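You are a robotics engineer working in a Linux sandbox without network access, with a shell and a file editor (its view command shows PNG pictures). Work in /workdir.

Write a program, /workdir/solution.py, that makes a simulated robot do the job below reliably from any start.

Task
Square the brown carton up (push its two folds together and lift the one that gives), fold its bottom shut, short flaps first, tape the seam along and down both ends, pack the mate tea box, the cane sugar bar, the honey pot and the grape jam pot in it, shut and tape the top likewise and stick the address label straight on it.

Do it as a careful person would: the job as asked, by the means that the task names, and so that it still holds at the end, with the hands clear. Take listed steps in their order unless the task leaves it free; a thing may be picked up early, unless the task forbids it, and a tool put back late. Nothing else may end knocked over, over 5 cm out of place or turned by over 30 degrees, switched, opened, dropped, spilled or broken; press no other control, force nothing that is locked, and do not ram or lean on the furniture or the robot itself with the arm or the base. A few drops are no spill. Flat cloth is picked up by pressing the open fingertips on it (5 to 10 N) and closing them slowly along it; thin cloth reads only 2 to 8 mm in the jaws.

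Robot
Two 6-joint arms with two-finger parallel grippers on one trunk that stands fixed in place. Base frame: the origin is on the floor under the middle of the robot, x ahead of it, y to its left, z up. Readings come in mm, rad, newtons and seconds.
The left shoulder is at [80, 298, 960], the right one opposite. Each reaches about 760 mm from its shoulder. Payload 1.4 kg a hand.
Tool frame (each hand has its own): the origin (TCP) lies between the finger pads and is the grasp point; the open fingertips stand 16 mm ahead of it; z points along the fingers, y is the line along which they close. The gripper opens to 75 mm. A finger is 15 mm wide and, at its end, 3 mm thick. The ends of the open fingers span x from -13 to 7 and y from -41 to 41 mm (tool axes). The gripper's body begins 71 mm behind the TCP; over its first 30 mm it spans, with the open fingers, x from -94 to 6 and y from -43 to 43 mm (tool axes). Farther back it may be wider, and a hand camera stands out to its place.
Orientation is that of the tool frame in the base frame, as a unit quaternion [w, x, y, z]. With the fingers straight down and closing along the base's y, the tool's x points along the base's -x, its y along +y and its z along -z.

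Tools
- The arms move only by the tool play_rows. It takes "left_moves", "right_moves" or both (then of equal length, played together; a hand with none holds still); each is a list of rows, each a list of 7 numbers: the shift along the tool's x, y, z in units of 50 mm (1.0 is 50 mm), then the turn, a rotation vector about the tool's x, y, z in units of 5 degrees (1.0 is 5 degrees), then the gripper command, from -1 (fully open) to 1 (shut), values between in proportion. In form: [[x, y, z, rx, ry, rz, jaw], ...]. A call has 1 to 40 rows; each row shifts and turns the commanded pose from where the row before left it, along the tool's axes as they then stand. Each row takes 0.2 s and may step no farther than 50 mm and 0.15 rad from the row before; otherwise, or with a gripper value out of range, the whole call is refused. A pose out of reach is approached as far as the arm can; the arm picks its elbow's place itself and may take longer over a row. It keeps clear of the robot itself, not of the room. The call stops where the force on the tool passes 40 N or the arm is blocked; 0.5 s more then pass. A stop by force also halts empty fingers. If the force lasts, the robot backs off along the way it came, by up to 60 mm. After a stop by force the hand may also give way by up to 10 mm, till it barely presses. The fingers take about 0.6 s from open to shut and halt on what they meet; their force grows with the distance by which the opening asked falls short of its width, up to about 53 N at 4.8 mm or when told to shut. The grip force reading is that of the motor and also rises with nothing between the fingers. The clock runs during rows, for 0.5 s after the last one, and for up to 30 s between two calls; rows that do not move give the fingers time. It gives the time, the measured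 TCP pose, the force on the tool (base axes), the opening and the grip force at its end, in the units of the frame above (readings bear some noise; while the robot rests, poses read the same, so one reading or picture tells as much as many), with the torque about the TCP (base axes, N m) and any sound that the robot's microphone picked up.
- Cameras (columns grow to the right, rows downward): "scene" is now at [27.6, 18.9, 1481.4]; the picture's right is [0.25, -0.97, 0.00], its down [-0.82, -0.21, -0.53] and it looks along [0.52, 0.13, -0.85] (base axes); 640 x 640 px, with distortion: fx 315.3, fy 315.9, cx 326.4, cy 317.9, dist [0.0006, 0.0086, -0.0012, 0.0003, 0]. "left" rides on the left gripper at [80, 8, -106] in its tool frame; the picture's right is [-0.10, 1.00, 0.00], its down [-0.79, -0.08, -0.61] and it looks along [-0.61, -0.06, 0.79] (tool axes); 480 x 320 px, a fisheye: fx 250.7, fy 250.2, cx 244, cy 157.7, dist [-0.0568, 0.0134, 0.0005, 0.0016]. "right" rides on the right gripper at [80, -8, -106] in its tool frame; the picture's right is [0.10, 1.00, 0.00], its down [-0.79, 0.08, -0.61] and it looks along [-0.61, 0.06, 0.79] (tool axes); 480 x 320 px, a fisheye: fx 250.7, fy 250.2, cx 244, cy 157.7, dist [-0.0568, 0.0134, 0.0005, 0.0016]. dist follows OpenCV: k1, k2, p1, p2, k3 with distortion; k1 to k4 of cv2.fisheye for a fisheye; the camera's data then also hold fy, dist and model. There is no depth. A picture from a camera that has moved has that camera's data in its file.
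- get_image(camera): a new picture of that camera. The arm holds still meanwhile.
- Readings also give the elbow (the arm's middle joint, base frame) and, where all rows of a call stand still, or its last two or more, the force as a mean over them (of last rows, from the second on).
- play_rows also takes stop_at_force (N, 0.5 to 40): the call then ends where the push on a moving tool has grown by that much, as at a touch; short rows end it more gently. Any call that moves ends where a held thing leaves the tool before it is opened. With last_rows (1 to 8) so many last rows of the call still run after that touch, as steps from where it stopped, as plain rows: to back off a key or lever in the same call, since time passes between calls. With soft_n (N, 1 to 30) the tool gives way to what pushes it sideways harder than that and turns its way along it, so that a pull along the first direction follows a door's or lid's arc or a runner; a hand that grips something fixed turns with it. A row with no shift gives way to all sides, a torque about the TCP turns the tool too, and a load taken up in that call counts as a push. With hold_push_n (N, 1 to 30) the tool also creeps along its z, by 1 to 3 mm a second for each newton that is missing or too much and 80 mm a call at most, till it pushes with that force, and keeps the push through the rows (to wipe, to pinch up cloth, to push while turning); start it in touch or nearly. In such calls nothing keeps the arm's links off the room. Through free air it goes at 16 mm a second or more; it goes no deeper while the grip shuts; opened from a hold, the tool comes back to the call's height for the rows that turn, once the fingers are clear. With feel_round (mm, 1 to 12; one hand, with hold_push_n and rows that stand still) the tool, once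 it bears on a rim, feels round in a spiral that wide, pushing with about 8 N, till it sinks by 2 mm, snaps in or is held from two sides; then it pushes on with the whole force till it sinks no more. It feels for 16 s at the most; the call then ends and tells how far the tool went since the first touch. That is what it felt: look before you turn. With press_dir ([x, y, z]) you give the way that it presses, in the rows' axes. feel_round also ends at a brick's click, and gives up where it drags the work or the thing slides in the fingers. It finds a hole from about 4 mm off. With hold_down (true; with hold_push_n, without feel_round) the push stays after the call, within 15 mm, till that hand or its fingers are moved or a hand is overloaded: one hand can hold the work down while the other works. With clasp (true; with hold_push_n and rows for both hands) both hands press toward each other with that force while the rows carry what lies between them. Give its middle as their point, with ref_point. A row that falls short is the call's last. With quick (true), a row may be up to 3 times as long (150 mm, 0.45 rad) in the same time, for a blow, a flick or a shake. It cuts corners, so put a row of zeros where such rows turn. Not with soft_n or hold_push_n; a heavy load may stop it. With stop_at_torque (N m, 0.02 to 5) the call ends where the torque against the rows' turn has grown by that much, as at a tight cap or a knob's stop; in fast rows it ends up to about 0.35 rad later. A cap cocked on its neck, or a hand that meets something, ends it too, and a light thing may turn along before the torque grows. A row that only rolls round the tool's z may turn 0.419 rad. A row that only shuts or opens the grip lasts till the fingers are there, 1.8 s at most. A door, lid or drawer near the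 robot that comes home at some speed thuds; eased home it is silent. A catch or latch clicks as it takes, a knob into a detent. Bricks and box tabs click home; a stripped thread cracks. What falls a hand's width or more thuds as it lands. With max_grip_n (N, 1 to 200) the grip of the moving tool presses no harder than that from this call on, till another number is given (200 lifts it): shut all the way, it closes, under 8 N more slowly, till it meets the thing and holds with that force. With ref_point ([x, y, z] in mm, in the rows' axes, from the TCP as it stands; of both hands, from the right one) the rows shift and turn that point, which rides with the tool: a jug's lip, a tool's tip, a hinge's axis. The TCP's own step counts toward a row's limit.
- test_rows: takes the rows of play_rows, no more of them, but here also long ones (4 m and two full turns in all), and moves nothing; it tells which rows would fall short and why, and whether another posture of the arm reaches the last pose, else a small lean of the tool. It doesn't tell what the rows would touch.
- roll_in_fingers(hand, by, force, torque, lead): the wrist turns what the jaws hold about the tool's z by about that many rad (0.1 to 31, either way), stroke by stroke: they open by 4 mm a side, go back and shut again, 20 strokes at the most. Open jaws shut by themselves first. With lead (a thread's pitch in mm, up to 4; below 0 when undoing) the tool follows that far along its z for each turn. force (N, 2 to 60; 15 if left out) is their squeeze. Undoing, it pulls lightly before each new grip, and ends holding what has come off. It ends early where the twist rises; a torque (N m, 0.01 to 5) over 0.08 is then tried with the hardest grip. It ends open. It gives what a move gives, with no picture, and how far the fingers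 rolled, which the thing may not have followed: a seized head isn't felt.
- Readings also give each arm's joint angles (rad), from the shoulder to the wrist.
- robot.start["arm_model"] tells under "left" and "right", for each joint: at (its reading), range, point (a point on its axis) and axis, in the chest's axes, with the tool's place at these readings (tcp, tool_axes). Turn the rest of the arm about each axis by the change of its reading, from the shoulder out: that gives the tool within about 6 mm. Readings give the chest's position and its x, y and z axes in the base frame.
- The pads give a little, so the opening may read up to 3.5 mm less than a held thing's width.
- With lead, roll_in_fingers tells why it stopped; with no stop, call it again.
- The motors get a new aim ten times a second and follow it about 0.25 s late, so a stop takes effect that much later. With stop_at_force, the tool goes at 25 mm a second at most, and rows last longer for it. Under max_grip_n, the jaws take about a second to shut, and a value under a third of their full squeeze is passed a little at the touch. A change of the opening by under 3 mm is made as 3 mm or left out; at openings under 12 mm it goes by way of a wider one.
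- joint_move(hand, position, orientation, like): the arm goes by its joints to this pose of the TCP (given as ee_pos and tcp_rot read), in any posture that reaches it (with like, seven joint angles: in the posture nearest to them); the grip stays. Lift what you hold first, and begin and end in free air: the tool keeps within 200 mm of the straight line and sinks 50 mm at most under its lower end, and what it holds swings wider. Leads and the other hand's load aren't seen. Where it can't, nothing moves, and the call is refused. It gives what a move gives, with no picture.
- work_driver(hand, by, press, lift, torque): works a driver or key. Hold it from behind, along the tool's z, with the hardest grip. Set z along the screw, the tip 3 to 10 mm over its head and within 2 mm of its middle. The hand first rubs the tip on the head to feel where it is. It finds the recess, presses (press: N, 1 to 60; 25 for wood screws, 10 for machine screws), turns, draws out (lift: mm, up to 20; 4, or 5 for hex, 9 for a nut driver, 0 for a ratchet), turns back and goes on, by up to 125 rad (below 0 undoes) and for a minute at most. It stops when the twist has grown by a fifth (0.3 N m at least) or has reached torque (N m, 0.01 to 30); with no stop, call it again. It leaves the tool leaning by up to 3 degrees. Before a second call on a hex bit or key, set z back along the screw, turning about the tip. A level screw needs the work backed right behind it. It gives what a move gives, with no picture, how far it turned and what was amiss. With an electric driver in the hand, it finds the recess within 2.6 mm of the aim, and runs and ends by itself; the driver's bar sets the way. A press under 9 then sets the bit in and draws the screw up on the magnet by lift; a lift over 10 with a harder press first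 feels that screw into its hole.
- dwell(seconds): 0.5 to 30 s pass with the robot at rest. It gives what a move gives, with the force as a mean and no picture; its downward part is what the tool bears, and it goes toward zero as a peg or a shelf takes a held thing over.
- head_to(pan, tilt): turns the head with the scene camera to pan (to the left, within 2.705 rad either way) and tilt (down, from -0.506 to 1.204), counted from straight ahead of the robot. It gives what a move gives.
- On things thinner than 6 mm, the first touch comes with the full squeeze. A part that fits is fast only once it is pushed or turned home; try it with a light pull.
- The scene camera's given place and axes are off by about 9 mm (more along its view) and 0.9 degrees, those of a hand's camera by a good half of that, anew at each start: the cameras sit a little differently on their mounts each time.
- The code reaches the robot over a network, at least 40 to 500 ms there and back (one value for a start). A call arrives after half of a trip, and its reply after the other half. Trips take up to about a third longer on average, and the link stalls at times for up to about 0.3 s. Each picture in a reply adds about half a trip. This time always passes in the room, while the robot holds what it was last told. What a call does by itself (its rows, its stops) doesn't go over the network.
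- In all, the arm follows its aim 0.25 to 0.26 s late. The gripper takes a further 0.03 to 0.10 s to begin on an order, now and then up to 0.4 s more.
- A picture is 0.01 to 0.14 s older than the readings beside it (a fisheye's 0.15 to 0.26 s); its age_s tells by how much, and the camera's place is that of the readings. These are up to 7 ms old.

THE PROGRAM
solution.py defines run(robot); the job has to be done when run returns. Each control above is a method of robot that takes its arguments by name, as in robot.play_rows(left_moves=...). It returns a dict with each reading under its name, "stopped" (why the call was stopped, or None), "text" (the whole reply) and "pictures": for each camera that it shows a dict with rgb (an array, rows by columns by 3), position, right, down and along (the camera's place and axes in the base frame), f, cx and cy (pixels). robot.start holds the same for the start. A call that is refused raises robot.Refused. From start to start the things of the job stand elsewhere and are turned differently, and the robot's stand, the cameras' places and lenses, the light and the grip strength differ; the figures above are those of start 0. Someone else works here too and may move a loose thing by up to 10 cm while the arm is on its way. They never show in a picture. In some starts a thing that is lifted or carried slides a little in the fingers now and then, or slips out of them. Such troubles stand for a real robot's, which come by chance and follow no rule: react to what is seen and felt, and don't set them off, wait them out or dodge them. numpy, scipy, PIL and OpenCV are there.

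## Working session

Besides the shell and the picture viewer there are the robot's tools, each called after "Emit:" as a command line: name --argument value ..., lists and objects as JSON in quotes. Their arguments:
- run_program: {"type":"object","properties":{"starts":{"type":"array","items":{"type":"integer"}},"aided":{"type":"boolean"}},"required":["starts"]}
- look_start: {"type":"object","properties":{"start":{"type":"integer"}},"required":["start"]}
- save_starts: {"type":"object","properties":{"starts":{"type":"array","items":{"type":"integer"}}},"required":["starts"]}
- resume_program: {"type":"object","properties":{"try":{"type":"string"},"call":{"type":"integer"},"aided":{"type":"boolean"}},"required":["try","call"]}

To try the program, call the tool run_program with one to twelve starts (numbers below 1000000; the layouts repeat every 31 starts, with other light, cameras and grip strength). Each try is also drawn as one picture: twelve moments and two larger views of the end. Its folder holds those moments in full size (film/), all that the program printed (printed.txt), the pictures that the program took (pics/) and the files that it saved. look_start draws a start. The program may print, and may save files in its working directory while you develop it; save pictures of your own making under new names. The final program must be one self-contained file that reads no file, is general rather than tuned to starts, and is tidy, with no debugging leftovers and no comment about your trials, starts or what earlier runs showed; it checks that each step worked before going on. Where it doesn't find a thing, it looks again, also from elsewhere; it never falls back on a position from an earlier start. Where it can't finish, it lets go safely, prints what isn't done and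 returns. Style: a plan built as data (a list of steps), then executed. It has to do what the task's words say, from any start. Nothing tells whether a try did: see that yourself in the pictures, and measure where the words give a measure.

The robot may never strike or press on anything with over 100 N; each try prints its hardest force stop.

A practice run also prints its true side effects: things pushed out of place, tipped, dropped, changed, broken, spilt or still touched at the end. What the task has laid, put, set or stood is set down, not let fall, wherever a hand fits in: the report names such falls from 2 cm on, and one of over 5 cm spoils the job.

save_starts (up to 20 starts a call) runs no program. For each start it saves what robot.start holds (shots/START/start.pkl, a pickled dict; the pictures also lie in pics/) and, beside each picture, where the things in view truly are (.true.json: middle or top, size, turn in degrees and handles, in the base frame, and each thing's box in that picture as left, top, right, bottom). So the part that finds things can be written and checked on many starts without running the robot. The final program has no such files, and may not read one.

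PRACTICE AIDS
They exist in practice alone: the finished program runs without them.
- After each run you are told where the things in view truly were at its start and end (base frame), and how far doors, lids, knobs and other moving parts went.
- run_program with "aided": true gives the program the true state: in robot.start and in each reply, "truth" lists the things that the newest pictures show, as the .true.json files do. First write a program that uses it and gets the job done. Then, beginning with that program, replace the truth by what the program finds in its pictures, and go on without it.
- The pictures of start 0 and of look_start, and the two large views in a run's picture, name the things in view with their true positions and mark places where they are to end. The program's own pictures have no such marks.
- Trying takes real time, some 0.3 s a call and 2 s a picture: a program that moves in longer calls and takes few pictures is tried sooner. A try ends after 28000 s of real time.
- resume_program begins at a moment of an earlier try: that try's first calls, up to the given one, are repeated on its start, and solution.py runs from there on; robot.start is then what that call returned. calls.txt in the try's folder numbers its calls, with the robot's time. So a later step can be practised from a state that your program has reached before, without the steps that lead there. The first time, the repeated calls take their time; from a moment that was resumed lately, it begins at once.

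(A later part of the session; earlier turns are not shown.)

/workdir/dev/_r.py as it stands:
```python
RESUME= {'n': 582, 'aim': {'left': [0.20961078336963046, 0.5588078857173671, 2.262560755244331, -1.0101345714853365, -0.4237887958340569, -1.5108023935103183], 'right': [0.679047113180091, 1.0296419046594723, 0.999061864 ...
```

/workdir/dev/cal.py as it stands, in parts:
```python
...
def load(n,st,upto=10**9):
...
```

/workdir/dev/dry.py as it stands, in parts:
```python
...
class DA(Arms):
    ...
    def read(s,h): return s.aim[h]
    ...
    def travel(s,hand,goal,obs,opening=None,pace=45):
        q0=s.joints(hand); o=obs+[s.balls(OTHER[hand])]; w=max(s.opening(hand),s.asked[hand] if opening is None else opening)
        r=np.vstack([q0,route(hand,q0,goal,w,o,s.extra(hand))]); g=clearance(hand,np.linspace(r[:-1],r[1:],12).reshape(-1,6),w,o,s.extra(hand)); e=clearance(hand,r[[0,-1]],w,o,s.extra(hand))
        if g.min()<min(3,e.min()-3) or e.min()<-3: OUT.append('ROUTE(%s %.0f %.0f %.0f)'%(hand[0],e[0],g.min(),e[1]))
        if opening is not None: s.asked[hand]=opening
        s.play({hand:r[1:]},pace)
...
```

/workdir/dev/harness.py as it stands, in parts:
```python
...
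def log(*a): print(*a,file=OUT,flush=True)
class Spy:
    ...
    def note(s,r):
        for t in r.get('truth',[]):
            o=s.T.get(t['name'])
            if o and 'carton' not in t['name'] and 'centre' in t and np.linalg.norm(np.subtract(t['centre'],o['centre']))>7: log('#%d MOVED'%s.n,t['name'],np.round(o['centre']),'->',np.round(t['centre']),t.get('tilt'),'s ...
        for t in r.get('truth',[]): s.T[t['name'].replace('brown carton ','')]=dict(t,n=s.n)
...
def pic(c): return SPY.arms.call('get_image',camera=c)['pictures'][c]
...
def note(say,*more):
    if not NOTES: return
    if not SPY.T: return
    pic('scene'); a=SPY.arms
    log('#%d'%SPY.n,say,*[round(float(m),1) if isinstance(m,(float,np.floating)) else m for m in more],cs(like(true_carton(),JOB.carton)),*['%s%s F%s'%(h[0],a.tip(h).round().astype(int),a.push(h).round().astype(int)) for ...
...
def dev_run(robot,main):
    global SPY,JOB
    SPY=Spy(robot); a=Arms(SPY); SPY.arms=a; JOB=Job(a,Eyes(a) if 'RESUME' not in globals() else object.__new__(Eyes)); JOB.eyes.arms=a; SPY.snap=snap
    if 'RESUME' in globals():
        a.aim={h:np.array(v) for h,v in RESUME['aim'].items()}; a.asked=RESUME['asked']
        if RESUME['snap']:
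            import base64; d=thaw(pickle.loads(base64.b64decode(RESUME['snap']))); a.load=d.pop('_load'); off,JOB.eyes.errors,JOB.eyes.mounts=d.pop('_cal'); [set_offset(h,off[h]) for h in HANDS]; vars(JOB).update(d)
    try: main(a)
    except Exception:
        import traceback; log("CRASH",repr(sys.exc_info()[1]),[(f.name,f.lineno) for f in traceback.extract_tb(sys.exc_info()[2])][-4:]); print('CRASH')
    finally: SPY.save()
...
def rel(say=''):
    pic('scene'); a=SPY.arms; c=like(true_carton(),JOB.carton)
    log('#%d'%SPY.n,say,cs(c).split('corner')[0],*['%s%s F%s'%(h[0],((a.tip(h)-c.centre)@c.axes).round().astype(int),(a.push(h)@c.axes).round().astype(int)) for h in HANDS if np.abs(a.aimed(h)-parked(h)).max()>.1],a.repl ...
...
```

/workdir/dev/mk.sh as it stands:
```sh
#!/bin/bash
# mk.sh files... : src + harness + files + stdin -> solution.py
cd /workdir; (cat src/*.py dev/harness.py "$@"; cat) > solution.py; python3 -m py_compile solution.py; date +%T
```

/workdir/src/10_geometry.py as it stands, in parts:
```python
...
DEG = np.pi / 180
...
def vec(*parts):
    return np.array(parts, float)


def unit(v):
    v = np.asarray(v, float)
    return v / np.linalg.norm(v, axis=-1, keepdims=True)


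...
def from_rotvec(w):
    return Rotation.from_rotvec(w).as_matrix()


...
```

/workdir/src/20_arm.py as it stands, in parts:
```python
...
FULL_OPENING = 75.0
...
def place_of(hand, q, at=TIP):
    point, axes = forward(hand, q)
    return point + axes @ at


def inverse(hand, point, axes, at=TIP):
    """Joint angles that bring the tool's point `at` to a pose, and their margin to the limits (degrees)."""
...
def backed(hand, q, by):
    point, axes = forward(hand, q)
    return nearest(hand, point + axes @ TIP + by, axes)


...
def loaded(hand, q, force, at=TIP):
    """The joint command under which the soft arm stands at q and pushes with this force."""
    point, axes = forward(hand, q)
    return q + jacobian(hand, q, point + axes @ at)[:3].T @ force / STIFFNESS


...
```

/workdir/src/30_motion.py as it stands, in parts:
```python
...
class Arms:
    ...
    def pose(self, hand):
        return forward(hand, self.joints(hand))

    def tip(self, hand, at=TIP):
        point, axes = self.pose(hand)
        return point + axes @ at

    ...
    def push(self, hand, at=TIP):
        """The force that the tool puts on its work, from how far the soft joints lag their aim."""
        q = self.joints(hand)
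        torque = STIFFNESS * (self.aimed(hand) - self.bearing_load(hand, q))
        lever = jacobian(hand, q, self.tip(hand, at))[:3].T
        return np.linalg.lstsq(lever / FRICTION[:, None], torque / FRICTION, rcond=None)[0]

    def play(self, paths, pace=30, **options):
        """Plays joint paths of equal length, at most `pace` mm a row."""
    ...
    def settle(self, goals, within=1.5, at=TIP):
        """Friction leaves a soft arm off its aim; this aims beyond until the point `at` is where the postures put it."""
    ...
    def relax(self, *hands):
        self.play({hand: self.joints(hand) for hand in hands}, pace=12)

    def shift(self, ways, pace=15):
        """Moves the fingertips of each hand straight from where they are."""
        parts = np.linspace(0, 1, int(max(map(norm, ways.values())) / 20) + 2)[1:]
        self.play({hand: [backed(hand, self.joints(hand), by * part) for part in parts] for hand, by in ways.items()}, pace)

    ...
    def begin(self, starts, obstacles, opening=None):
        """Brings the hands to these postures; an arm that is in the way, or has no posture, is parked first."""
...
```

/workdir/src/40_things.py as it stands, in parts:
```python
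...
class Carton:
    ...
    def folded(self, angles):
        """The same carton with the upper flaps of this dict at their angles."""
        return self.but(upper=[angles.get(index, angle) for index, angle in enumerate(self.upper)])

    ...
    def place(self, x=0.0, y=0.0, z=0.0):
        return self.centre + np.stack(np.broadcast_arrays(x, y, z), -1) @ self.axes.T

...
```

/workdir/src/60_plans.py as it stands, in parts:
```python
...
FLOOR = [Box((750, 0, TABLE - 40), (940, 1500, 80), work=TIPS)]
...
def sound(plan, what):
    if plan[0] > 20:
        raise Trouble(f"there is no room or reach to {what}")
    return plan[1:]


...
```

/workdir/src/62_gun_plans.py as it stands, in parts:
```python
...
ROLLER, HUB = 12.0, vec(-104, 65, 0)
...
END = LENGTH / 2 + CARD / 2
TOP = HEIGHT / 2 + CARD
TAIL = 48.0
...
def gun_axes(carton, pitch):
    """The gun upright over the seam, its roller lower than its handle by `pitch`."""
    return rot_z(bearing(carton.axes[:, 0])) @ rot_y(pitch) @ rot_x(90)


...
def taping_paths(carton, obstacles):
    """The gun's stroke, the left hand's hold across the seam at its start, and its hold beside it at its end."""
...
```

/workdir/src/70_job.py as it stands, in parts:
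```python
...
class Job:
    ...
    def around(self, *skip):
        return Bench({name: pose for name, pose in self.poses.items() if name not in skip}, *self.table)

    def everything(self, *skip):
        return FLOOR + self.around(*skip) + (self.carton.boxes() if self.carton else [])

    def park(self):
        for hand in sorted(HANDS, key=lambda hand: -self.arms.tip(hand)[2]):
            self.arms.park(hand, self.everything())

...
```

```bash
cd /workdir/dev; cat lib.py; cat vis.py; cat dry.py; ls
```

```text
import glob,pickle,numpy as np
np.set_printoptions(precision=1,suppress=True,linewidth=170)
exec(''.join(open(f).read() for f in sorted(glob.glob('/workdir/src/*.py'))))
def LOG(n): return pickle.load(open(glob.glob('/workdir/runs/%03d_*'%n)[0]+'/log.pkl','rb'))
def Q(r,h): return np.delete(r[h+'_joint angles'],2)
import json,time
def truth(i):
    T={}
    for c in ['scene','left','right']:
        for t in json.load(open(f'/workdir/shots/{i}/pics/000_{c}.true.json'))['things']: T.setdefault(t['name'],t)
    return T
TN={'tea':'mate tea box','sugar':'cane sugar bar','honey':'honey pot','jam':'grape jam pot','label':'address label','gun':'red tape gun'}
def layout(i):
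    """flat carton, poses"""
    T=truth(i); P={k:vec(*(T[n]['centre']+rot_z(T[n]['yaw'])@vec(32,9.5,0)*(k=='gun'))[:2],T[n]['yaw']+90*(k=='label')) for k,n in TN.items() if n in T}
    P.update({k:vec(*v) for k,v in json.load(open('/workdir/dev/extra.json')).get(str(i),{}).items() if k not in P and k!='table'})
    t=T['brown carton inside']; R=rot_z(t['yaw']); return lying(np.array(t['top'])+R@vec(0,44.5,0),t['yaw'],2),P
def around(P,*skip): return [s for k,p in P.items() if k not in skip for s in solids(k,p)]
def POSE(r,h):
    w,x,y,z=r[h+'_tcp_rot']; return np.array(r[h+'_ee_pos'],float),Rotation.from_quat([x,y,z,w]).as_matrix()
def Q(r,h): return inverse(h,*POSE(r,h),at=0)[0]
def RUN(n,s=None): return pickle.load(open(glob.glob('/workdir/runs/%03d_start%s'%(n,'*' if s is None else s))[0]+'/log.pkl','rb'))['log']
def dump(n,s,first,last,hands=HANDS):
    for e in RUN(n,s):
        if first<=e['n']<=last and e['name']!='get_image':
            r=e['reply']; o='#%d t%.0f'%(e['n'],r['time_s'])
            for h in hands:
                p,R=POSE(r,h); ap,aR=e['aim'][h]
                o+=' | %s tip%s aim%s F%s z%s w%.0f'%(h[0],(p+R@TIP).round().astype(int),(ap+aR@TIP-p-R@TIP).round().astype(int),np.round(r[h+'_ft_force']).astype(int),(R[:,2]*10).round().astype(int),r[h+'_gripper_width'])
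            print(o,r.get('heard',''))
import base64
def thaw(v):
    if isinstance(v,list): return [thaw(x) for x in v]
        d={k:thaw(x) for k,x in v.items() if k!='__c'}
        if '__c' not in v: return d
        o=object.__new__(globals()[v['__c']]); o.__dict__.update(d); return o
    return v
def SNAP(e):
    d=thaw(pickle.loads(base64.b64decode(e['snap']))); off=d['_cal'][0]
    for h in HANDS: set_offset(h,off[h])
    return d
def dump(n,s,first,last,hands=HANDS):
    for e in RUN(n,s):
        if first<=e['n']<=last and e['name']!='get_image':
            d=SNAP(e); a=object.__new__(Arms); a.reply=e['reply']; a.aim=e['aim']; a.load=d['_load']; r=a.reply; o='#%d t%.0f'%(e['n'],r['time_s'])
            for h in hands:
                o+=' | %s%s lag%s F%s M%s w%.0f'%(h[0],a.tip(h).round().astype(int),(place_of(h,a.aimed(h))-a.tip(h)).round().astype(int),a.push(h).round().astype(int),np.round(r[h+'_ft_force']).astype(int),r[h+'_gripper_width'])
            print(o.replace('  ',' ').replace('  ',' ').replace('[ ','['),r.get('heard',''),(r.get('stopped') or '')[:40])
def arms_of(e):
    d=SNAP(e); a=object.__new__(Arms); a.reply=e['reply']; a.aim=e['aim']; a.load=d['_load']; ey=object.__new__(Eyes); ey.arms=a; _,ey.errors,ey.mounts=d['_cal']; return a,ey,d
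def view_of(e,cam=None):
    a,ey,d=arms_of(e); cam=cam or list(e['pictures'])[0]; a.call=lambda *x,**k:{'pictures':e['pictures']}; return ey.look(cam),a,d
def table(i):
    n,r,l=json.load(open('/workdir/dev/extra.json'))[str(i)]['table']; P=layout(i)[1]
    if l-r<1270: m=np.clip((l+r)/2,-150,100); r,l=min(r,m-640),max(l,m+640)
    return round((n-12)/50)*50,r,l
def failed(i):
    P,c,t=pickle.load(open(f'/tmp/fail_{i}.pkl','rb')); return P,Carton(**c),t
def cs(c): return 'C%s yaw %.0f'%(c.centre.round().astype(int),bearing(c.axes[:,0]) if abs(c.axes[2,0])<.7 else bearing(crosswise(c))-90)
from lib import *
CORN=np.array([(a,b,c) for a in(-.5,.5) for b in(-.5,.5) for c in(-.5,.5)])
EDG=[(i,j) for i in range(8) for j in range(i) if bin(i^j).count('1')==1]
def wire(im,v,box,col=(255,0,255),s=1):
    c=box.centre+(CORN*2*box.half)@box.axes.T
    for i,j in EDG: cv2.polylines(im,[(((v.project(np.linspace(c[i],c[j],8))+.5)*s-.5)*16).clip(-1e5,1e5).astype(np.int32)],False,col,1,cv2.LINE_AA,4)
def big(v,s=2): return cv2.resize(np.ascontiguousarray(v.rgb),None,fx=s,fy=s,interpolation=cv2.INTER_CUBIC)
def mont(ims,cols,name='a',width=None):
    if width: ims=[cv2.resize(i,None,fx=width/i.shape[1],fy=width/i.shape[1],interpolation=cv2.INTER_AREA if width<i.shape[1] else cv2.INTER_CUBIC) for i in ims]
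    ims=[np.dstack([i]*3) if i.ndim==2 else i for i in ims]
    H=max(i.shape[0] for i in ims); W=max(i.shape[1] for i in ims); M=np.zeros((H*((len(ims)+cols-1)//cols),W*cols,3),np.uint8)
    for k,i in enumerate(ims): M[k//cols*H:k//cols*H+i.shape[0],k%cols*W:k%cols*W+i.shape[1]]=i
    cv2.imwrite('/workdir/v/%s.png'%name,M[:,:,::-1]); print(M.shape)
from scipy.optimize import least_squares
def START(i): return pickle.load(open(f'/workdir/shots/{i}/start.pkl','rb'))
def true_view(i,cam):
    v=View(START(i)['pictures'][cam]); T=json.load(open(f'/workdir/shots/{i}/pics/000_{cam}.true.json'))['things']; H,W=v.rgb.shape[:2]
    obs=[(t['centre']+(CORN*t['size'])@rot_z(t['yaw']).T,np.array(t['box'],float)) for t in T if 'box' in t and len(t.get('size',()))==3]
    def res(x):
        w=v.moved(x); r=[]
        for c,b in obs:
            u=w.project(c); r+=list((np.r_[u.min(0),u.max(0)]-b)*((b>1)&(b<vec(W,H,W,H)-2)))
        return np.r_[r,x/vec(8,8,8,1,1,1)*(.4 if cam=='scene' else .1)]
    f=least_squares(res,np.zeros(6),loss='soft_l1'); w=v.moved(f.x); w.err=f.x; w.rms=np.sqrt((f.fun**2).mean()); w.n=len(obs); return w
def rect(c,yaw,a,b,z): return [vec(*c[:2],z)+rot_z(yaw)@vec(i*a/2,j*b/2,0) for i,j in((1,1),(-1,1),(-1,-1),(1,-1))]
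def known_edges(T):
    E={}; t=T['inside'] if 'inside' in T else T['brown carton inside']; yaw=t['yaw']; c=np.array(t['top'])+rot_z(yaw)@vec(75,44.5,0)
    E['card']=rim(rect(c,yaw,370,251,751),10)
    for k,n in(('honey','honey pot'),('jam','grape jam pot')):
        if n in T: E[k]=rim(vec(*T[n]['centre'][:2],785)+heading(np.arange(0,360,18))*25.5)
    t=T['address label']; E['white']=rim(rect(t['centre'],t['yaw'],76,114,815))
    return E
def cam_fit(v,E,about=None,spread=(10,10,10,3,3,3)):
    tn=tones_of(v); M={k:likeness(tn,k) for k in E}
    return refine(lambda x:[(v.moved(x,about),M[k],E[k]) for k in E],np.zeros(6),spread,(20,16,12,8,5,3,2,2))
def dots(im,v,E,s=1,col=(255,0,255)):
    for e in (E.values() if isinstance(E,dict) else [E]):
        for u in v.project(e[:,0]): cv2.circle(im,tuple((((u+.5)*s-.5)*16).clip(-1e5,1e5).astype(int).tolist()),12,col,-1,cv2.LINE_AA,4)
def topdown(v,origin,R,xs,ys,z,px=1.):
    x,y=np.meshgrid(np.arange(*xs,px),np.arange(ys[1],ys[0],-px)); P=vec(*origin[:2],0)+np.stack([x,y,0*x+z],-1)@R.T
    return sample(np.ascontiguousarray(v.rgb),v.project(P))
TN={'tea':'mate tea box','sugar':'cane sugar bar','honey':'honey pot','jam':'grape jam pot','label':'address label','gun':'red tape gun'}
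def tru(T):
    o={}; t=T.get('inside') or T.get('brown carton inside')
    if t: o['flat']=vec(*(np.array(t['top'])+rot_z(t['yaw'])@vec(75,44.5,0))[:2],t['yaw'])
    for k,n in TN.items():
        if n in T: o[k]=vec(*(T[n]['centre']+rot_z(T[n]['yaw'])@vec(28,9.5,0)*(k=='gun'))[:2],T[n]['yaw']+90*(k=='label'))
    return o
def perr(k,p,t): d=p-t; d[2]=wrap(d[2],{'gun':360,'honey':.01,'jam':.01}.get(k,180)); return d
import lib
from lib import *
import sys,traceback
from multiprocessing import Pool
from top import topview,sheet
G=vars(lib); OUT=[]; W={'w':2.5}
for n in ('note','rel','log','lab','cs','packed'): G[n]=lambda *a,**k:None
class SPY: n=0; T=None
G['SPY']=SPY; G['loaded']=lambda hand,q,*a,**k:q
_sound=sound
def snd(plan,what): OUT.append('%s:%.0f'%(''.join(w[:4] for w in what.split() if w!='the')[:9],plan[0])); return _sound(plan,what)
G['sound']=snd
class DA(Arms):
    def __init__(s):
        s.aim={h:parked(h) for h in HANDS}; s.asked=dict.fromkeys(HANDS,75); s.load=dict.fromkeys(HANDS); s.adrift=dict.fromkeys(HANDS,False); s.reply={'stopped':None,'heard':'rip snap'}; s.n=0; s.worst=99
    def call(s,*a,**k): s.n+=1; return s.reply
    def read(s,h): return s.aim[h]
    def opening(s,h): return s.asked[h] or W['w']
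    def travel(s,hand,goal,obs,opening=None,pace=45):
        q0=s.joints(hand); o=obs+[s.balls(OTHER[hand])]; w=max(s.opening(hand),s.asked[hand] if opening is None else opening)
        r=np.vstack([q0,route(hand,q0,goal,w,o,s.extra(hand))]); g=clearance(hand,np.linspace(r[:-1],r[1:],12).reshape(-1,6),w,o,s.extra(hand)); e=clearance(hand,r[[0,-1]],w,o,s.extra(hand))
        if g.min()<min(3,e.min()-3) or e.min()<-3: OUT.append('ROUTE(%s %.0f %.0f %.0f)'%(hand[0],e[0],g.min(),e[1]))
        if opening is not None: s.asked[hand]=opening
        s.play({hand:r[1:]},pace)
class DE:
    def carton(s,e): return e
class DJ(Job):
    def locate(s,n): s.park()
    def confirm(s,*a): pass
    def take_gun(s,g):
        W['w']=22; p=gun_path(g,s.poses['gun'],s.everything('gun')); OUT.append('gun:%.0f'%effort([p])); Job.take_gun(s,g); W['w']=2.5
    def move_goods(s,n,p): W['w']=GOODS[n][1]; r=Job.move_goods(s,n,p); W['w']=2.5; return r
    def square_up(s):
        paths,states=snd(squaring_paths(s.carton,s.around()),'square'); s.arms.begin({h:p.q[0] for h,p in paths.items()},s.everything(),0); s.carton=states[-1]
def f(i):
    OUT.clear(); j=DJ(DA(),DE()); j.carton,j.poses=layout(i); j.table=table(i); t=time.time(); cs=[j.carton]; P=None
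    try:
        for n in PLAN[1:STOP]:
            n,*a=n.split(); getattr(j,n)(*a)
            if n in('clear_away',): P=dict(j.poses)
            if n in('shift_flat','true_up','turn_over'): cs.append(j.carton)
    except Trouble as e: pickle.dump((j.poses,vars(j.carton),j.table),open(f'/tmp/fail_{i}.pkl','wb')); OUT.append('FAIL '+n+' '+str(e))
    except Exception: OUT.append(traceback.format_exc()[-400:])
    o=[x for x in OUT if VERB or not (x.split(':')[-1].isdigit() and int(x.split(':')[-1])<6)]
    return '%2d n%d t%.0f '%(i,j.arms.n,time.time()-t)+' '.join(o),topview(P or j.poses,cs,j.table[0],title=str(i))
import os
STOP=int(os.environ.get('STOP',99)); VERB=os.environ.get('V')
if __name__=='__main__':
    ims=[]
    with Pool(2) as p:
        for o,im in p.imap(f,[int(a) for a in sys.argv[1:]] or range(31)): print(o,flush=True); ims.append(im)
    sheet(ims,5)
_m.py
_r.py
_t.py
_t2.py
all.py
base0.py
bot.py
cache.py
cal.py
cams.py
dry.py
ex1.py
ex_fold.py
ex_gun.py
ex_long.py
ex_turn.py
extra.json
fake.py
film.py
harness.py
kin.py
kin0.py
last.sh
lay.py
lib.py
mk.sh
mont.py
o.sh
oo.sh
res.py
s1.py
seen.json
show.py
sq.py
stiff.py
t.py
t1.py
t2.py
t3.py
t4.py
t5.py
t6.py
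t7.py
t8.py
t9.py
top.py
tr.py
vis.py
z.py
```

```bash
cd /workdir; sed -n '1,/^def fit_carton/p' src/50_vision.py; cat src/15_camera.py
```

```text
# ---------------------------------------------------------------- finding things in pictures
# A tone is log(red / green), log(blue / green) and log(green), counted from the table's own colour.

TONES = {"table": ((0, 0, -0.25), (0.1, 0.12, 0.8)), "card": ((0.33, -0.12, -0.45), (0.13, 0.15, 0.7)),
         "white": ((0.15, 0.19, 0.3), (0.1, 0.1, 0.4)), "sugar": ((0.2, 0.04, 0.25), (0.08, 0.1, 0.25)),
         "jam": ((0.72, 0.9, -1.0), (0.3, 0.35, 0.6)), "honey": ((0.24, -0.6, 0.17), (0.13, 0.25, 0.3)),
         "tea": ((-0.3, -0.38, -0.3), (0.19, 0.24, 0.6)), "red": ((1.25, 0.15, -1.0), (0.5, 0.3, 0.7)),
         "dark": ((0.15, 0.22, -1.9), (0.25, 0.3, 0.8))}


def sample(image, pixels):
    """The picture's values at these pixels, not a number outside it."""
    flat = np.ascontiguousarray(pixels, np.float32).reshape(-1, 1, 2)
    parts = [cv2.remap(image, part, None, cv2.INTER_LINEAR, borderValue=[np.nan] * 4)
             for part in np.array_split(flat, len(flat) // 30000 + 1)]
    return np.concatenate(parts).reshape(pixels.shape[:-1] + image.shape[2:])


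def tones_of(view, balls):
    """The picture's tones, not a number where these spheres hide the room."""
    light = np.log(cv2.GaussianBlur(view.rgb.astype(np.float32), (0, 0), 0.6) + 4)
    tones = np.dstack([light[..., 0] - light[..., 1], light[..., 2] - light[..., 1], light[..., 1]])
    top = sample(tones, view.project(np.column_stack(grid(range(380, 740, 12), range(-520, 520, 12), [TABLE]))))
    green = top[(top[:, 0] < -0.04) & (top[:, 1] < -0.04) & (top[:, 2] > 4.3)]
    tones -= np.median(green, axis=0) if len(green) > 30 else vec(-0.17, -0.18, 5.14)
    hidden = np.zeros(tones.shape[:2], np.uint8)
    for part in balls:
        for ray, pixel, radius in zip(part.centres - view.position, view.project(part.centres), part.radii):
            if ray @ view.axes[:, 2] > radius + 15:
                cv2.circle(hidden, pixel.astype(int).tolist(), int(view.focal[0] * (radius + 4) / norm(ray)) + 3, 1, -1)
    tones[hidden > 0] = np.nan
    return tones


def likeness(tones, name):
    """From 0 to 1, how much each pixel has this colour."""
    middle, spread = TONES[name]
    return 1 / (1 + (((tones - np.float32(middle)) / np.float32(spread)) ** 2).sum(-1) ** 3)


def line(a, b, inside, step=8):
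    """Edge points: rows of a point, the edge's direction and a direction to its inside."""
    count = max(1, int(norm(b - a) / step))
    points = a + (b - a) * ((np.arange(count) + 0.5) / count)[:, None]
    return np.stack([points, np.tile(unit(b - a), (count, 1)), unit(inside - points)], 1)


def rim(corners, step=8):
    return np.vstack([line(a, b, np.mean(corners, 0), step) for a, b in zip(corners, np.roll(corners, -1, 0))])


def disc(middle, radius):
    return rim(middle + heading(np.arange(0, 360, 15)) * radius)


def oblong(middle, length, width):
    return rim(middle + np.array([(1, 1, 0), (-1, 1, 0), (-1, -1, 0), (1, -1, 0)]) * vec(length, width, 0) / 2)


def block(middle, size, eye):
    """The edges that bound a cuboid as it is seen from the eye."""
    half, edges = vec(*size) / 2, []
    for k, a, b in zip(*grid(range(3), (-1, 1), (-1, 1))):
        along, u, v = np.roll(np.eye(3), -int(k), 0)
        point = middle + (a * u + b * v) * half
        if a * u @ (eye - point) * (b * v @ (eye - point)) < 0:
            edges.append(line(point - along * half, point + along * half, middle))
    return np.vstack(edges)


def placed(edges, pose):
    """Edges moved to a pose on the table: x, y and yaw."""
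    moved = edges @ rot_z(pose[2]).T
    moved[:, 0, :2] += pose[:2]
    return moved


def across(view, edges):
    """Where edge points lie in the picture, and the picture's direction out of the edge."""
    at, ahead, inside = view.project(np.stack([edges[:, 0] + shift for shift in (0, edges[:, 1], edges[:, 2])]))
    out = unit((ahead - at)[:, ::-1] * vec(1, -1) + 1e-9)
    return at, out * np.where((out * (inside - at)).sum(-1) > 0, -1, 1)[:, None]


def steps_found(image, at, out, reach):
    """Across each edge point, how far off the picture's value falls most, and by how much."""
    offsets = np.arange(-reach - 1.5, reach + 1.6, 0.5)
    profile = sample(image, at[:, None] + out[:, None] * offsets[:, None])
    fall = profile[:, :-4] - profile[:, 4:]
    fall = np.nan_to_num(norm(fall) if fall.ndim == 3 else fall)
    best = (fall * np.exp(-0.5 * (offsets[2:-2] / reach) ** 2))[:, 1:-1].argmax(1) + 1
    before, peak, after = (fall[np.arange(len(at)), best + k] for k in (-1, 0, 1))
    nudge = np.clip(0.25 * (after - before) / np.maximum(2 * peak - before - after, 1e-3), -0.25, 0.25)
    return offsets[2:-2][best] + nudge, peak


def refine(model, start, spread, reaches, usable=None, first=None):
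    """Fits numbers so that a model's edges lie on those in the pictures; also gives the trust in each point.

    model(numbers) lists (view, image, edges); usable(numbers) may give a weight for each edge point."""
    numbers, spread = np.array(start if first is None else first, float), np.asarray(spread, float)
    for reach in reaches:
        found = []
        for view, image, edges in model(numbers):
            at, out = across(view, edges)
            offset, strength = steps_found(image, at, out, reach)
            found.append((at + out * offset[:, None], out, np.clip(strength * 4 - 0.6, 0, 1)))
        target, out, weight = map(np.concatenate, zip(*found))
        weight = weight * (usable(numbers) if usable else 1)

        def miss(trial):
            return ((np.vstack([view.project(edges[:, 0]) for view, _, edges in model(trial)]) - target) * out).sum(-1)

        now, change = miss(numbers), np.zeros(len(numbers))
        slope = np.column_stack([(miss(numbers + step) - now) * 50 for step in np.diag(spread / 50)])
        for _ in range(6):
            trust = weight / (1 + ((now + slope @ change) / (0.6 + reach / 4)) ** 2) ** 2
            change = -np.linalg.solve(slope.T * trust @ slope / 2 + np.eye(len(numbers)),
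                                      slope.T * trust @ now / 2 + (numbers - start) / spread)
        numbers = numbers + change * spread
    return numbers, trust


class Look:
    """How a thing looks: its colour, that round it, its size and its edges for an eye in its own frame."""

    def __init__(self, colour, ground, size, edges, turns=(0, 180), solid=False):
        self.colour, self.ground, self.size, self.edges, self.turns, self.solid = colour, ground, size, edges, turns, solid

    def image(self, view):
        return 1 - likeness(view.tones, self.ground) if self.solid else likeness(view.tones, self.colour)

    def outline(self, view, pose):
        return self.edges((view.position - vec(*pose[:2], 0)) @ rot_z(pose[2]))

    def spot(self, view, low, high):
        """The place within these bounds where a patch of the thing's colour and size stands out most."""
        x, y = np.meshgrid(*[np.arange(a - 60, b + 60, 4.0) for a, b in zip(low, high)])
        tones = sample(view.tones, view.project(np.dstack([x, y, np.full(x.shape, TABLE + self.size[2])])))
        colour, ground = (np.nan_to_num(likeness(tones, name)) for name in (self.colour, self.ground))
        inner, outer = (int(self.size[1] / 4),) * 2, (int(self.size[0] / 4) + 12,) * 2
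        score = (cv2.blur(colour, inner) + 0.3 * cv2.blur(ground - colour, outer))[15:-15, 15:-15]
        best = np.unravel_index(score.argmax(), score.shape)
        return vec(x[15:, 15:][best], y[15:, 15:][best])

    def find(self, view, low, high):
        """The thing's pose within these bounds, and how much of its outline shows there (0 to 1)."""
        image, middle, options = self.image(view), self.spot(view, low, high), []
        shifts = np.column_stack(grid(*[np.linspace(-1, 1, 15) * (12 + self.size[1] / 6)] * 2, [0]))
        centre = vec(*middle, TABLE + self.size[2])
        moves = view.project(centre + shifts) - view.project(centre)
        for yaw in np.arange(*self.turns, 900 / self.size[0]):
            at, out = across(view, placed(self.outline(view, (*middle, yaw)), (*middle, yaw)))
            fall = sum(sample(image, at - out * d + moves[:, None]) - sample(image, at + out * d + moves[:, None])
                       for d in (1.5, 3.5))
            scores = np.nan_to_num(fall).mean(1)
            options.append((scores.max(), vec(*middle + shifts[scores.argmax(), :2], yaw)))
        pose = max(options, key=lambda option: option[0])[1]
        edges = self.outline(view, pose)
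        pose, trust = refine(lambda pose: [(view, image, placed(edges, pose))], pose, (10, 10, 10), (5, 3, 2))
        return pose, trust.mean()

    def confirm(self, view, pose):
        """The thing's pose in a close view, if it is still about where it was, and how much of its outline shows.

        The hand's shadow falls on it there, so only its hue counts."""
        hue, edges = np.float32(TONES[self.colour][0][:2]), self.outline(view, pose)
        image = np.clip(view.tones[..., :2] @ hue / (hue @ hue) * 2.5 - 0.75, 0, 1)
        image = cv2.morphologyEx(np.nan_to_num(image), cv2.MORPH_CLOSE, np.ones((9, 9))) + 0 * image
        pose, _ = refine(lambda pose: [(view, image, placed(edges, pose))], pose, (6, 6, 5), (16, 12, 8, 5, 3))
        at, out = across(view, placed(edges, pose))
        falls = sample(image, at - out * 3.5) - sample(image, at + out * 3.5)
        return pose, np.nansum(falls) / max(12, np.isfinite(falls).sum())


def box_look(colour):
    size = GOODS[colour]
    return Look(colour, "table", size, lambda eye: block(Z * (TABLE + size[2] / 2), size, eye), solid=True)


def pot_look(colour):
    return Look(colour, "table", GOODS[colour], lambda eye: disc(Z * (TABLE + 45), 25.5), turns=(0, 1))


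def flat_edges(eye):
    """The flat carton's outline: that of its lower layer toward the eye, and that of its upper layer elsewhere."""
    edges = []
    for side in (1, -1):
        long, short = side * eye[1] > 126, side * eye[0] > 186
        height = 1 if short else 11 + 2 * side
        ends = [((-180, 126.5), (32, 126.5), 0), ((40, 126.5), (180, 126.5), 9)] if long else [
            ((-180, 126.5), (-40, 126.5), 4), ((-30, 126.5), (180, 126.5), 13)]
        ends += [((side * x, a), (side * x, b), height) for x, a, b in ((183, -120, -56), (186, -46, 46), (183, 56, 120))]
        edges += [line(vec(a[0], a[1] * side, TABLE + z), vec(b[0], b[1] * side, TABLE + z), Z * TABLE) for a, b, z in ends]
    return np.vstack(edges)


LOOKS = {"flat": Look("card", "table", (370, 251, 11), flat_edges),
         "tea": box_look("tea"), "sugar": box_look("sugar"),
         "honey": pot_look("honey"), "jam": pot_look("jam"),
         "label": Look("white", "dark", (114, 76, 75), lambda eye: oblong(Z * (TABLE + 75), 114, 76), turns=(-85, 85)),
         "gun": Look("red", "table", (72, 72, 57), lambda eye: np.vstack(
             [disc(Z * (TABLE + 57), 36), block(vec(-121, -30.5, TABLE + 29), (118, 19, 36), eye)]), turns=(0, 360))}
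WORK_AREA = ((290, -620), (730, 580))


def find_table(view):
    """The near edge and the two sides of the table's top."""
    x, y = np.meshgrid(np.arange(150, 900, 4.0), np.arange(-900, 900, 4.0), indexing="ij")
    green = likeness(sample(view.tones, view.project(np.dstack([x, y, np.full(x.shape, TABLE)]))), "table") > 0.5
    sides = y[0, green.sum(0) > 25]
    return x[green.sum(1) > 60, 0].min(), sides.min(), sides.max()


def find_leaflet(view):
    """The middle of the foot of the biggest white thing behind the work, and its yaw."""
    behind = np.zeros(view.rgb.shape[:2], np.uint8)
    corners = np.column_stack(grid((600, 1150), (-550, 500), (TABLE, TABLE + 280)))
    cv2.fillConvexPoly(behind, cv2.convexHull(view.project(corners).astype(np.int32)), 1)
    _, labels, stats, _ = cv2.connectedComponentsWithStats(behind * (likeness(view.tones, "white") > 0.6))
    pixels = np.argwhere(labels == 1 + stats[1:, cv2.CC_STAT_AREA].argmax())[:, ::-1]
    left, right = view.at_height(pixels[(pixels @ np.array([(-0.6, 0.6), (1, 1)])).argmax(0)], TABLE)
    return vec(*(left + right)[:2] / 2, bearing(left - right) - 90)


def right_way_round(view, pose):
    """The flat carton's pose, turned half round if the slots between its flaps show there."""
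    slots = np.stack(np.broadcast_arrays(np.arange(-39, -26, 2), np.r_[-115:-55:8, 60:120:8][:, None], 12), -1)
    poses = [pose, vec(*pose[:2], wrap(pose[2] + 180))]
    return min(poses, key=lambda pose: np.nanmean(sample(view.tones, view.project(
        slots @ rot_z(pose[2]).T + vec(*pose[:2], TABLE)))[..., 2].min(-1)))


PANEL_CORNERS = np.array([(0, 1, 1), (0, -1, 1), (0, -1, -1), (0, 1, -1)])


def panel_corners(boxes):
    return np.array([box.centre + PANEL_CORNERS * box.half @ box.axes.T for box in boxes])


def panel_edges(boxes):
    corners, parts = panel_corners(boxes), np.linspace(0.06, 0.94, 12)[:, None, None, None]
    along = np.roll(corners, -1, 1) - corners
    points = corners + along * parts
    return np.stack(np.broadcast_arrays(points, unit(along), unit(corners.mean(1, keepdims=True) - points)), -2).reshape(-1, 3, 3)


def in_sight(eye, points, boxes):
    """Which of the points no panel hides."""
    seen = np.ones(len(points), bool)
    for box in boxes:
        start, way = (points - box.centre) @ box.axes, unit(eye - points) @ box.axes
        far = -start[:, 0] / np.where(abs(way[:, 0]) > 1e-6, way[:, 0], 1e-6)
        seen &= (far < 5) | (np.abs(start + way * far[:, None]) > box.half + 2)[:, 1:].any(1)
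    return seen


def silhouette(view, boxes):
    mask = np.zeros(view.rgb.shape[:2], np.uint8)
    for corners in view.project(panel_corners(boxes)):
        cv2.fillConvexPoly(mask, np.rint(corners * 16).astype(np.int32), 1, shift=4)
    return mask


def fit_carton(view, expected):
# ---------------------------------------------------------------- cameras


class View:
    """A picture with the place and the lens of its camera."""

    def __init__(self, picture):
        self.rgb, self.position = picture["rgb"], np.array(picture["position"], float)
        self.axes = np.column_stack([picture["right"], picture["down"], picture["along"]])
        self.focal, self.middle = vec(picture["f"], picture["fy"]), vec(picture["cx"], picture["cy"])
        self.lens, self.fisheye = list(picture["dist"]), picture.get("model") == "fisheye"

    def moved(self, change, about=None):
        """The view with its camera turned (a rotation vector in degrees) about a point, and then shifted."""
        other, turn = copy.copy(self), from_rotvec(change[3:] * DEG)
        about = self.position if about is None else about
        other.position, other.axes = about + turn @ (self.position - about) + change[:3], turn @ self.axes
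        return other

    def project(self, points):
        local, k = (points - self.position) @ self.axes, self.lens
        if self.fisheye:
            off = norm(local[..., :2]) + 1e-9
            angle = np.arctan2(off, local[..., 2])
            flat = local[..., :2] * (angle * np.polyval(k[3::-1] + [1], angle ** 2) / off)[..., None]
        else:
            flat = local[..., :2] / np.maximum(local[..., 2:], 1)
            square, both = (flat ** 2).sum(-1, keepdims=True), flat.prod(-1, keepdims=True)
            flat = (flat * np.polyval([k[4], k[1], k[0], 1], square) + 2 * both * vec(k[2], k[3])
                    + (square + 2 * flat ** 2) * vec(k[3], k[2]))
        return flat * self.focal + self.middle

    def rays(self, pixels):
        pixels = np.asarray(pixels, float)
        matrix = np.array([[self.focal[0], 0, self.middle[0]], [0, self.focal[1], self.middle[1]], [0, 0, 1]])
        undistort = cv2.fisheye.undistortPoints if self.fisheye else cv2.undistortPoints
        flat = undistort(pixels.reshape(-1, 1, 2), matrix, np.array(self.lens)).reshape(pixels.shape)
        return unit(np.concatenate([flat, np.ones_like(flat[..., :1])], -1)) @ self.axes.T

    def at_height(self, pixels, height):
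        rays = self.rays(pixels)
        return self.position + rays * ((height - self.position[2]) / rays[..., 2])[..., None]
```

```bash
cd /workdir; cat > dev/res.py <<'E'
#!/usr/bin/env python3
"""res.py try call [try call ...] -> python source restoring the commanded state"""
import sys,pickle,glob,numpy as np
out=[]
for name,call in zip(sys.argv[1::2],sys.argv[2::2]):
    n,*st=name.split('_'); t=glob.glob(f'/workdir/runs/{int(n):03d}_'+('start'+st[0] if st else '*'))[0]; L=pickle.load(open(t+'/log.pkl','rb'))
    e=[x for x in L['log'] if x['n']==int(call)][0]
    out.append(dict(tag=t.split('start')[-1],n=e['n'],aim={h:v.tolist() for h,v in e['aim'].items()},asked={h:float(v) for h,v in e['asked'].items()},reply=e['reply'],T=e['T'],snap=e.get('snap')))
print('RESUMES=',repr(out))
E
python3 - <<'E'
p='/workdir/dev/harness.py'; s=open(p).read()
s=s.replace("""    global SPY,JOB
    SPY=Spy(robot)""","""    global SPY,JOB,RESUME
    if 'RESUMES' in globals(): RESUME=min(RESUMES,key=lambda r:abs(r['reply']['time_s']-robot.start['time_s']) if 'time_s' in robot.start else 0)
    SPY=Spy(robot)""")
s=s.replace("if o and 'carton' not in t['name'] and 'centre' in t and","if o and 'carton' not in t['name'] and 'gun' not in t['name'] and 'centre' in t and t['centre'][2]<790 and")
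open(p,'w').write(s)
E
cat > dev/_t.py <<'E'
def tape_test(self, lean=0, press=6):
        arms, carton, grip = self.arms, self.carton, TAPING_GRIP
        stroke, across, beside = sound(taping_paths(carton, FLOOR + self.around()), "tape the seam")
        pitches, along = stroke.pitches, carton.axes[:, 0]
        def roller():
            return (arms.tip("right", grip.at) - carton.centre) @ carton.axes
        def holding(q, force, against=0):
            inward = unit((carton.centre - place_of("left", q)) * vec(1, 1, 0))
            return loaded("left", q, (inward / 5 - Z) * force - along * against)
        def roll(x, z, pitch, push=vec(0, 0, 0), hold=None):
            q = inverse("right", carton.place(x, 0, z), from_rotvec(along*lean*DEG) @ gun_axes(carton, pitch) @ grip.axes, grip.at)[0]
            paths = {"right": loaded("right", q, carton.axes @ push, grip.at)}
            arms.play(paths if hold is None else paths | {"left": holding(hold, 15, push[0])}, 7)
            A=carton.axes.T@arms.pose('right')[1]@grip.axes.T
            log("#%d" % SPY.n, "roll", (round(x), round(z), round(pitch)), roller().round(1), (arms.push("right", grip.at) @ carton.axes).round(), 'axis',(A[:,2]*57.3).round(1), arms.reply.get("heard", ""))
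            return roller()[0], roller()[2], arms.reply.get("heard", "")
        self.carton, hold = carton.folded(dict.fromkeys(range(4), 90)), across.q[3]
        arms.travel("right", stroke.q[0], self.everything())
        arms.play({"right": stroke.q[1]}, 12)
        x, _, _ = roll(END + ROLLER - 4, TOP - TAIL, pitches[2], -X / 2)
        for force in (3, 6):
            x, _, _ = roll(x, TOP - TAIL, pitches[2], -X * force, hold)
        for z in np.linspace(TOP - TAIL, TOP - 10, 4)[1:]:
            x, _, heard = roll(x, z, pitches[2], Z - X * 6, hold)
        edge = x - 5
        roll(x, TOP + 3, pitches[3], -X * 2, hold)
        roll(edge, TOP + ROLLER + 4, pitches[3] - 3, -X, hold)
        roll(edge - 16, TOP + ROLLER - 2, pitches[4], -X - Z, hold)
        _, z, _ = roll(edge - 18, TOP + ROLLER - 4, pitches[4], -X / 2 - Z * 2.5, hold)
        for x in (edge - 20, 75, 52, 30):
            _, z, _ = roll(x, z, pitches[5], -Z * press - X, hold)
        arms.relax("left")
        arms.shift({"left": Z * 60 - along * 40})
        arms.park("left", self.everything())
        for x in (0, -35, -70):
            _, z, _ = roll(x, z, np.interp(x, (-END + 10, -40, 40), pitches[7:4:-1]), -Z * (press-1) - X)
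        pic('scene')
def hold_test(self):
        arms, carton = self.arms, self.carton
        stroke, across, beside = sound(taping_paths(carton, FLOOR + self.around()), "tape the seam")
        def holding(q, force):
            inward = unit((carton.centre - place_of("left", q)) * vec(1, 1, 0))
            return loaded("left", q, (inward / 5 - Z) * force)
        arms.begin({"left": across.q[0]}, self.everything(), FULL_OPENING)
        q=backed('left',across.q[1],Z*21)
        arms.play({"left": q}, 12); rel('above'); arms.settle({'left':q}); rel('settled')
        for q,force in ((backed('left',across.q[1],-Z*11),4),(across.q[2],8),(across.q[3],12),(across.q[3],15)):
            arms.asked["left"] = np.interp(arms.tip('left')[2]-carton.centre[2]-TOP,(18,45),(44,75))
            arms.play({"left": holding(q, force)}, 8); note('press',arms.asked['left']); rel()
        self.eyes.carton(carton.folded(dict.fromkeys(range(4), 90)))
E
python3 dev/res.py 96_5 220 96_1 208 > dev/_r.py; dev/mk.sh dev/_r.py dev/_t.py <<'E'
def main(a):
    if RESUME['tag']=='5': tape_test(JOB)
    else: hold_test(JOB)
E
```

```text
14:49:47
```

Emit:
resume_program --try "096_start5" --call 220 --aided true

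```text
start 5: the program ran to its end; ended at 548 s after 23 calls; force stops 0; side effects: farm gun is still touched; picture: runs/097_start5/film.png
truly, at the start (base frame, mm): brown carton middle [423.0, -1.0, 742.0], turned -76.0 degrees; mate tea box middle [645.0, 262.0, 761.0], turned -159.0 degrees; brown carton inside top [380.0, -11.0, 818.0], turned -76.0 degrees; cane sugar bar middle [397.0, 318.0, 758.0], turned 39.0 degrees; honey pot middle [362.0, -393.0, 763.0], turned 47.0 degrees; grape jam pot middle [581.0, -316.0, 763.0], turned 133.0 degrees; address label middle [689.0, 104.0, 815.0], turned -81.0 degrees; red tape gun middle [504.0, -516.0, 769.0], turned 2.0 degrees; brown carton right bottom flap middle [385.0, -201.0, 744.0], turned to -0.0 degrees (shut 90.0, open 0.0); brown carton back bottom flap middle [373.0, -167.0, 751.0], turned to 0.0 degrees (shut 90.0, open 0.0); brown carton right wall middle [468.0, -180.0, 744.0], turned to 2.0 degrees (shut 90.0, open 0.0)
truly, at the end (base frame, mm): brown carton middle [411.0, -92.0, 866.0], turned -27.0 degrees; mate tea box middle [583.0, 329.0, 761.0], turned -177.0 degrees; cane sugar bar middle [397.0, 318.0, 758.0], turned 39.0 degrees; honey pot middle [362.0, -393.0, 763.0], turned 47.0 degrees; grape jam pot middle [637.0, -320.0, 763.0], turned 114.0 degrees; address label middle [689.0, 104.0, 815.0], turned -81.0 degrees; red tape gun middle [329.0, 52.0, 1065.0], turned -25.0 degrees; brown carton left bottom flap middle [381.0, 10.0, 913.0], turned to 90.0 degrees (shut 90.0, open 0.0); brown carton left wall middle [348.0, 28.0, 866.0], turned to 89.8 degrees (shut 90.0, open 0.0); brown carton front bottom flap middle [425.0, -65.0, 940.0], turned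 to 53.2 degrees (shut 90.0, open 0.0); brown carton back bottom flap middle [465.0, 11.0, 917.0], turned to 90.3 degrees (shut 90.0, open 0.0); brown carton back wall middle [482.0, 45.0, 866.0], turned to 90.2 degrees (shut 90.0, open 0.0); brown carton right bottom flap middle [512.0, -57.0, 913.0], turned to 90.0 degrees (shut 90.0, open 0.0); brown carton left top flap middle [348.0, 28.0, 782.0], turned to 1.1 degrees (shut 90.0, open 0.0); brown carton back top flap middle [482.0, 45.0, 778.0], turned to 0.2 degrees (shut 90.0, open 0.0); brown carton front top flap middle [412.0, -91.0, 778.0], turned to 1.9 degrees (shut 90.0, open 0.0)
truly, parts that move: brown carton right bottom flap turns from 90 (shut) to 0 (open) degrees: -0 at the start, -0.8 to 138.5 on the way, 90 at the end; brown carton back bottom flap turns from 90 (shut) to 0 (open) degrees: 0 at the start, -2.2 to 90.3 on the way, 90.3 at the end; brown carton right wall turns from 90 (shut) to 0 (open) degrees: 2 at the start, 2 to 135 on the way, 89.8 at the end; brown carton left top flap turns from 90 (shut) to 0 (open) degrees: 0 at the start, 0 to 3.3 on the way, 1.1 at the end; brown carton left wall turns from 90 (shut) to 0 (open) degrees: 2 at the start, 2 to 135 on the way, 89.8 at the end; brown carton front top flap turns from 90 (shut) to 0 (open) degrees: 0 at the start, 0 to 3.7 on the way, 1.9 at the end; brown carton left bottom flap turns from 90 (shut) to 0 (open) degrees: 0 at the start, 0 to 143.7 on the way, 90 at the end; brown carton front bottom flap turns from 90 (shut) to 0 (open) degrees: 0 at the start, -1.5 to 90.3 on the way, 53.2 at the end
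```

Emit:
resume_program --try "096_start1" --call 208 --aided true

```text
start 1: the program ran to its end; ended at 444 s after 19 calls; force stops 0; side effects: farm carton back bottom is still touched; farm gun is still touched; farm carton front bottom is still touched; picture: runs/098_start1/film.png
truly, at the start (base frame, mm): mate tea box middle [411.0, 175.0, 761.0], turned 154.0 degrees; brown carton inside top [393.0, -9.0, 818.0], turned -93.0 degrees; cane sugar bar middle [467.0, 360.0, 758.0], turned -156.0 degrees; honey pot middle [390.0, -347.0, 763.0], turned -122.0 degrees; grape jam pot middle [509.0, -345.0, 763.0], turned 87.0 degrees; address label middle [577.0, 238.0, 815.0], turned -81.0 degrees; brown carton back bottom flap middle [340.0, -156.0, 751.0], turned to 0.0 degrees (shut 90.0, open 0.0); brown carton left bottom flap middle [355.0, 28.0, 748.0], turned to 0.0 degrees (shut 90.0, open 0.0); brown carton front bottom flap middle [349.0, -7.0, 742.0], turned to 0.0 degrees (shut 90.0, open 0.0); brown carton back wall middle [429.0, -162.0, 751.0], turned to 178.0 degrees (shut 90.0, open 0.0); brown carton left wall middle [440.0, 23.0, 748.0], turned to 2.0 degrees (shut 90.0, open 0.0); brown carton back top flap middle [518.0, -167.0, 751.0], turned to 0.0 degrees (shut 90.0, open 0.0); brown carton left top flap middle [525.0, 18.0, 748.0], turned to 0.0 degrees (shut 90.0, open 0.0); brown carton front top flap middle [527.0, -17.0, 742.0], turned to 0.0 degrees (shut 90.0, open 0.0); label feeder middle [602.0, 242.0, 777.0], turned -81.0 degrees
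truly, at the end (base frame, mm): brown carton middle [415.0, -71.0, 866.0], turned -24.0 degrees; mate tea box middle [431.0, 478.0, 761.0], turned -154.0 degrees; cane sugar bar middle [467.0, 360.0, 758.0], turned -156.0 degrees; honey pot middle [412.0, -473.0, 763.0], turned -164.0 degrees; grape jam pot middle [509.0, -345.0, 763.0], turned 87.0 degrees; address label middle [577.0, 238.0, 815.0], turned -81.0 degrees; brown carton left bottom flap middle [379.0, 28.0, 914.0], turned to 89.4 degrees (shut 90.0, open 0.0); red tape gun middle [213.0, -430.0, 1024.0], turned 146.0 degrees; brown carton left wall middle [345.0, 45.0, 866.0], turned to 89.0 degrees (shut 90.0, open 0.0); brown carton back bottom flap middle [464.0, 34.0, 919.0], turned to 86.5 degrees (shut 90.0, open 0.0); brown carton front bottom flap middle [428.0, -42.0, 939.0], turned to 54.9 degrees (shut 90.0, open 0.0); brown carton back wall middle [479.0, 69.0, 866.0], turned to 90.9 degrees (shut 90.0, open 0.0); brown carton left top flap middle [345.0, 45.0, 781.0], turned to 0.0 degrees (shut 90.0, open 0.0); brown carton right bottom flap middle [515.0, -30.0, 914.0], turned to 89.5 degrees (shut 90.0, open 0.0); brown carton back top flap middle [480.0, 69.0, 778.0], turned to -1.0 degrees (shut 90.0, open 0.0); brown carton front top flap middle [416.0, -69.0, 778.0], turned to 2.9 degrees (shut 90.0, open 0.0)
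truly, parts that move: brown carton back bottom flap turns from 90 (shut) to 0 (open) degrees: 0 at the start, -4.2 to 86.5 on the way, 86.5 at the end; brown carton left bottom flap turns from 90 (shut) to 0 (open) degrees: 0 at the start, -1.9 to 143.5 on the way, 89.4 at the end; brown carton front bottom flap turns from 90 (shut) to 0 (open) degrees: 0 at the start, -1.5 to 90.3 on the way, 54.9 at the end; brown carton back wall turns from 90 (shut) to 0 (open) degrees: 178 at the start, 45 to 178 on the way, 90.9 at the end; brown carton left wall turns from 90 (shut) to 0 (open) degrees: 2 at the start, 2 to 135 on the way, 89 at the end; brown carton back top flap turns from 90 (shut) to 0 (open) degrees: 0 at the start, -1 to 2.2 on the way, -1 at the end; brown carton left top flap turns from 90 (shut) to 0 (open) degrees: 0 at the start, 0 to 0 on the way, 0 at the end; brown carton front top flap turns from 90 (shut) to 0 (open) degrees: 0 at the start, 0 to 3 on the way, 2.9 at the end
```

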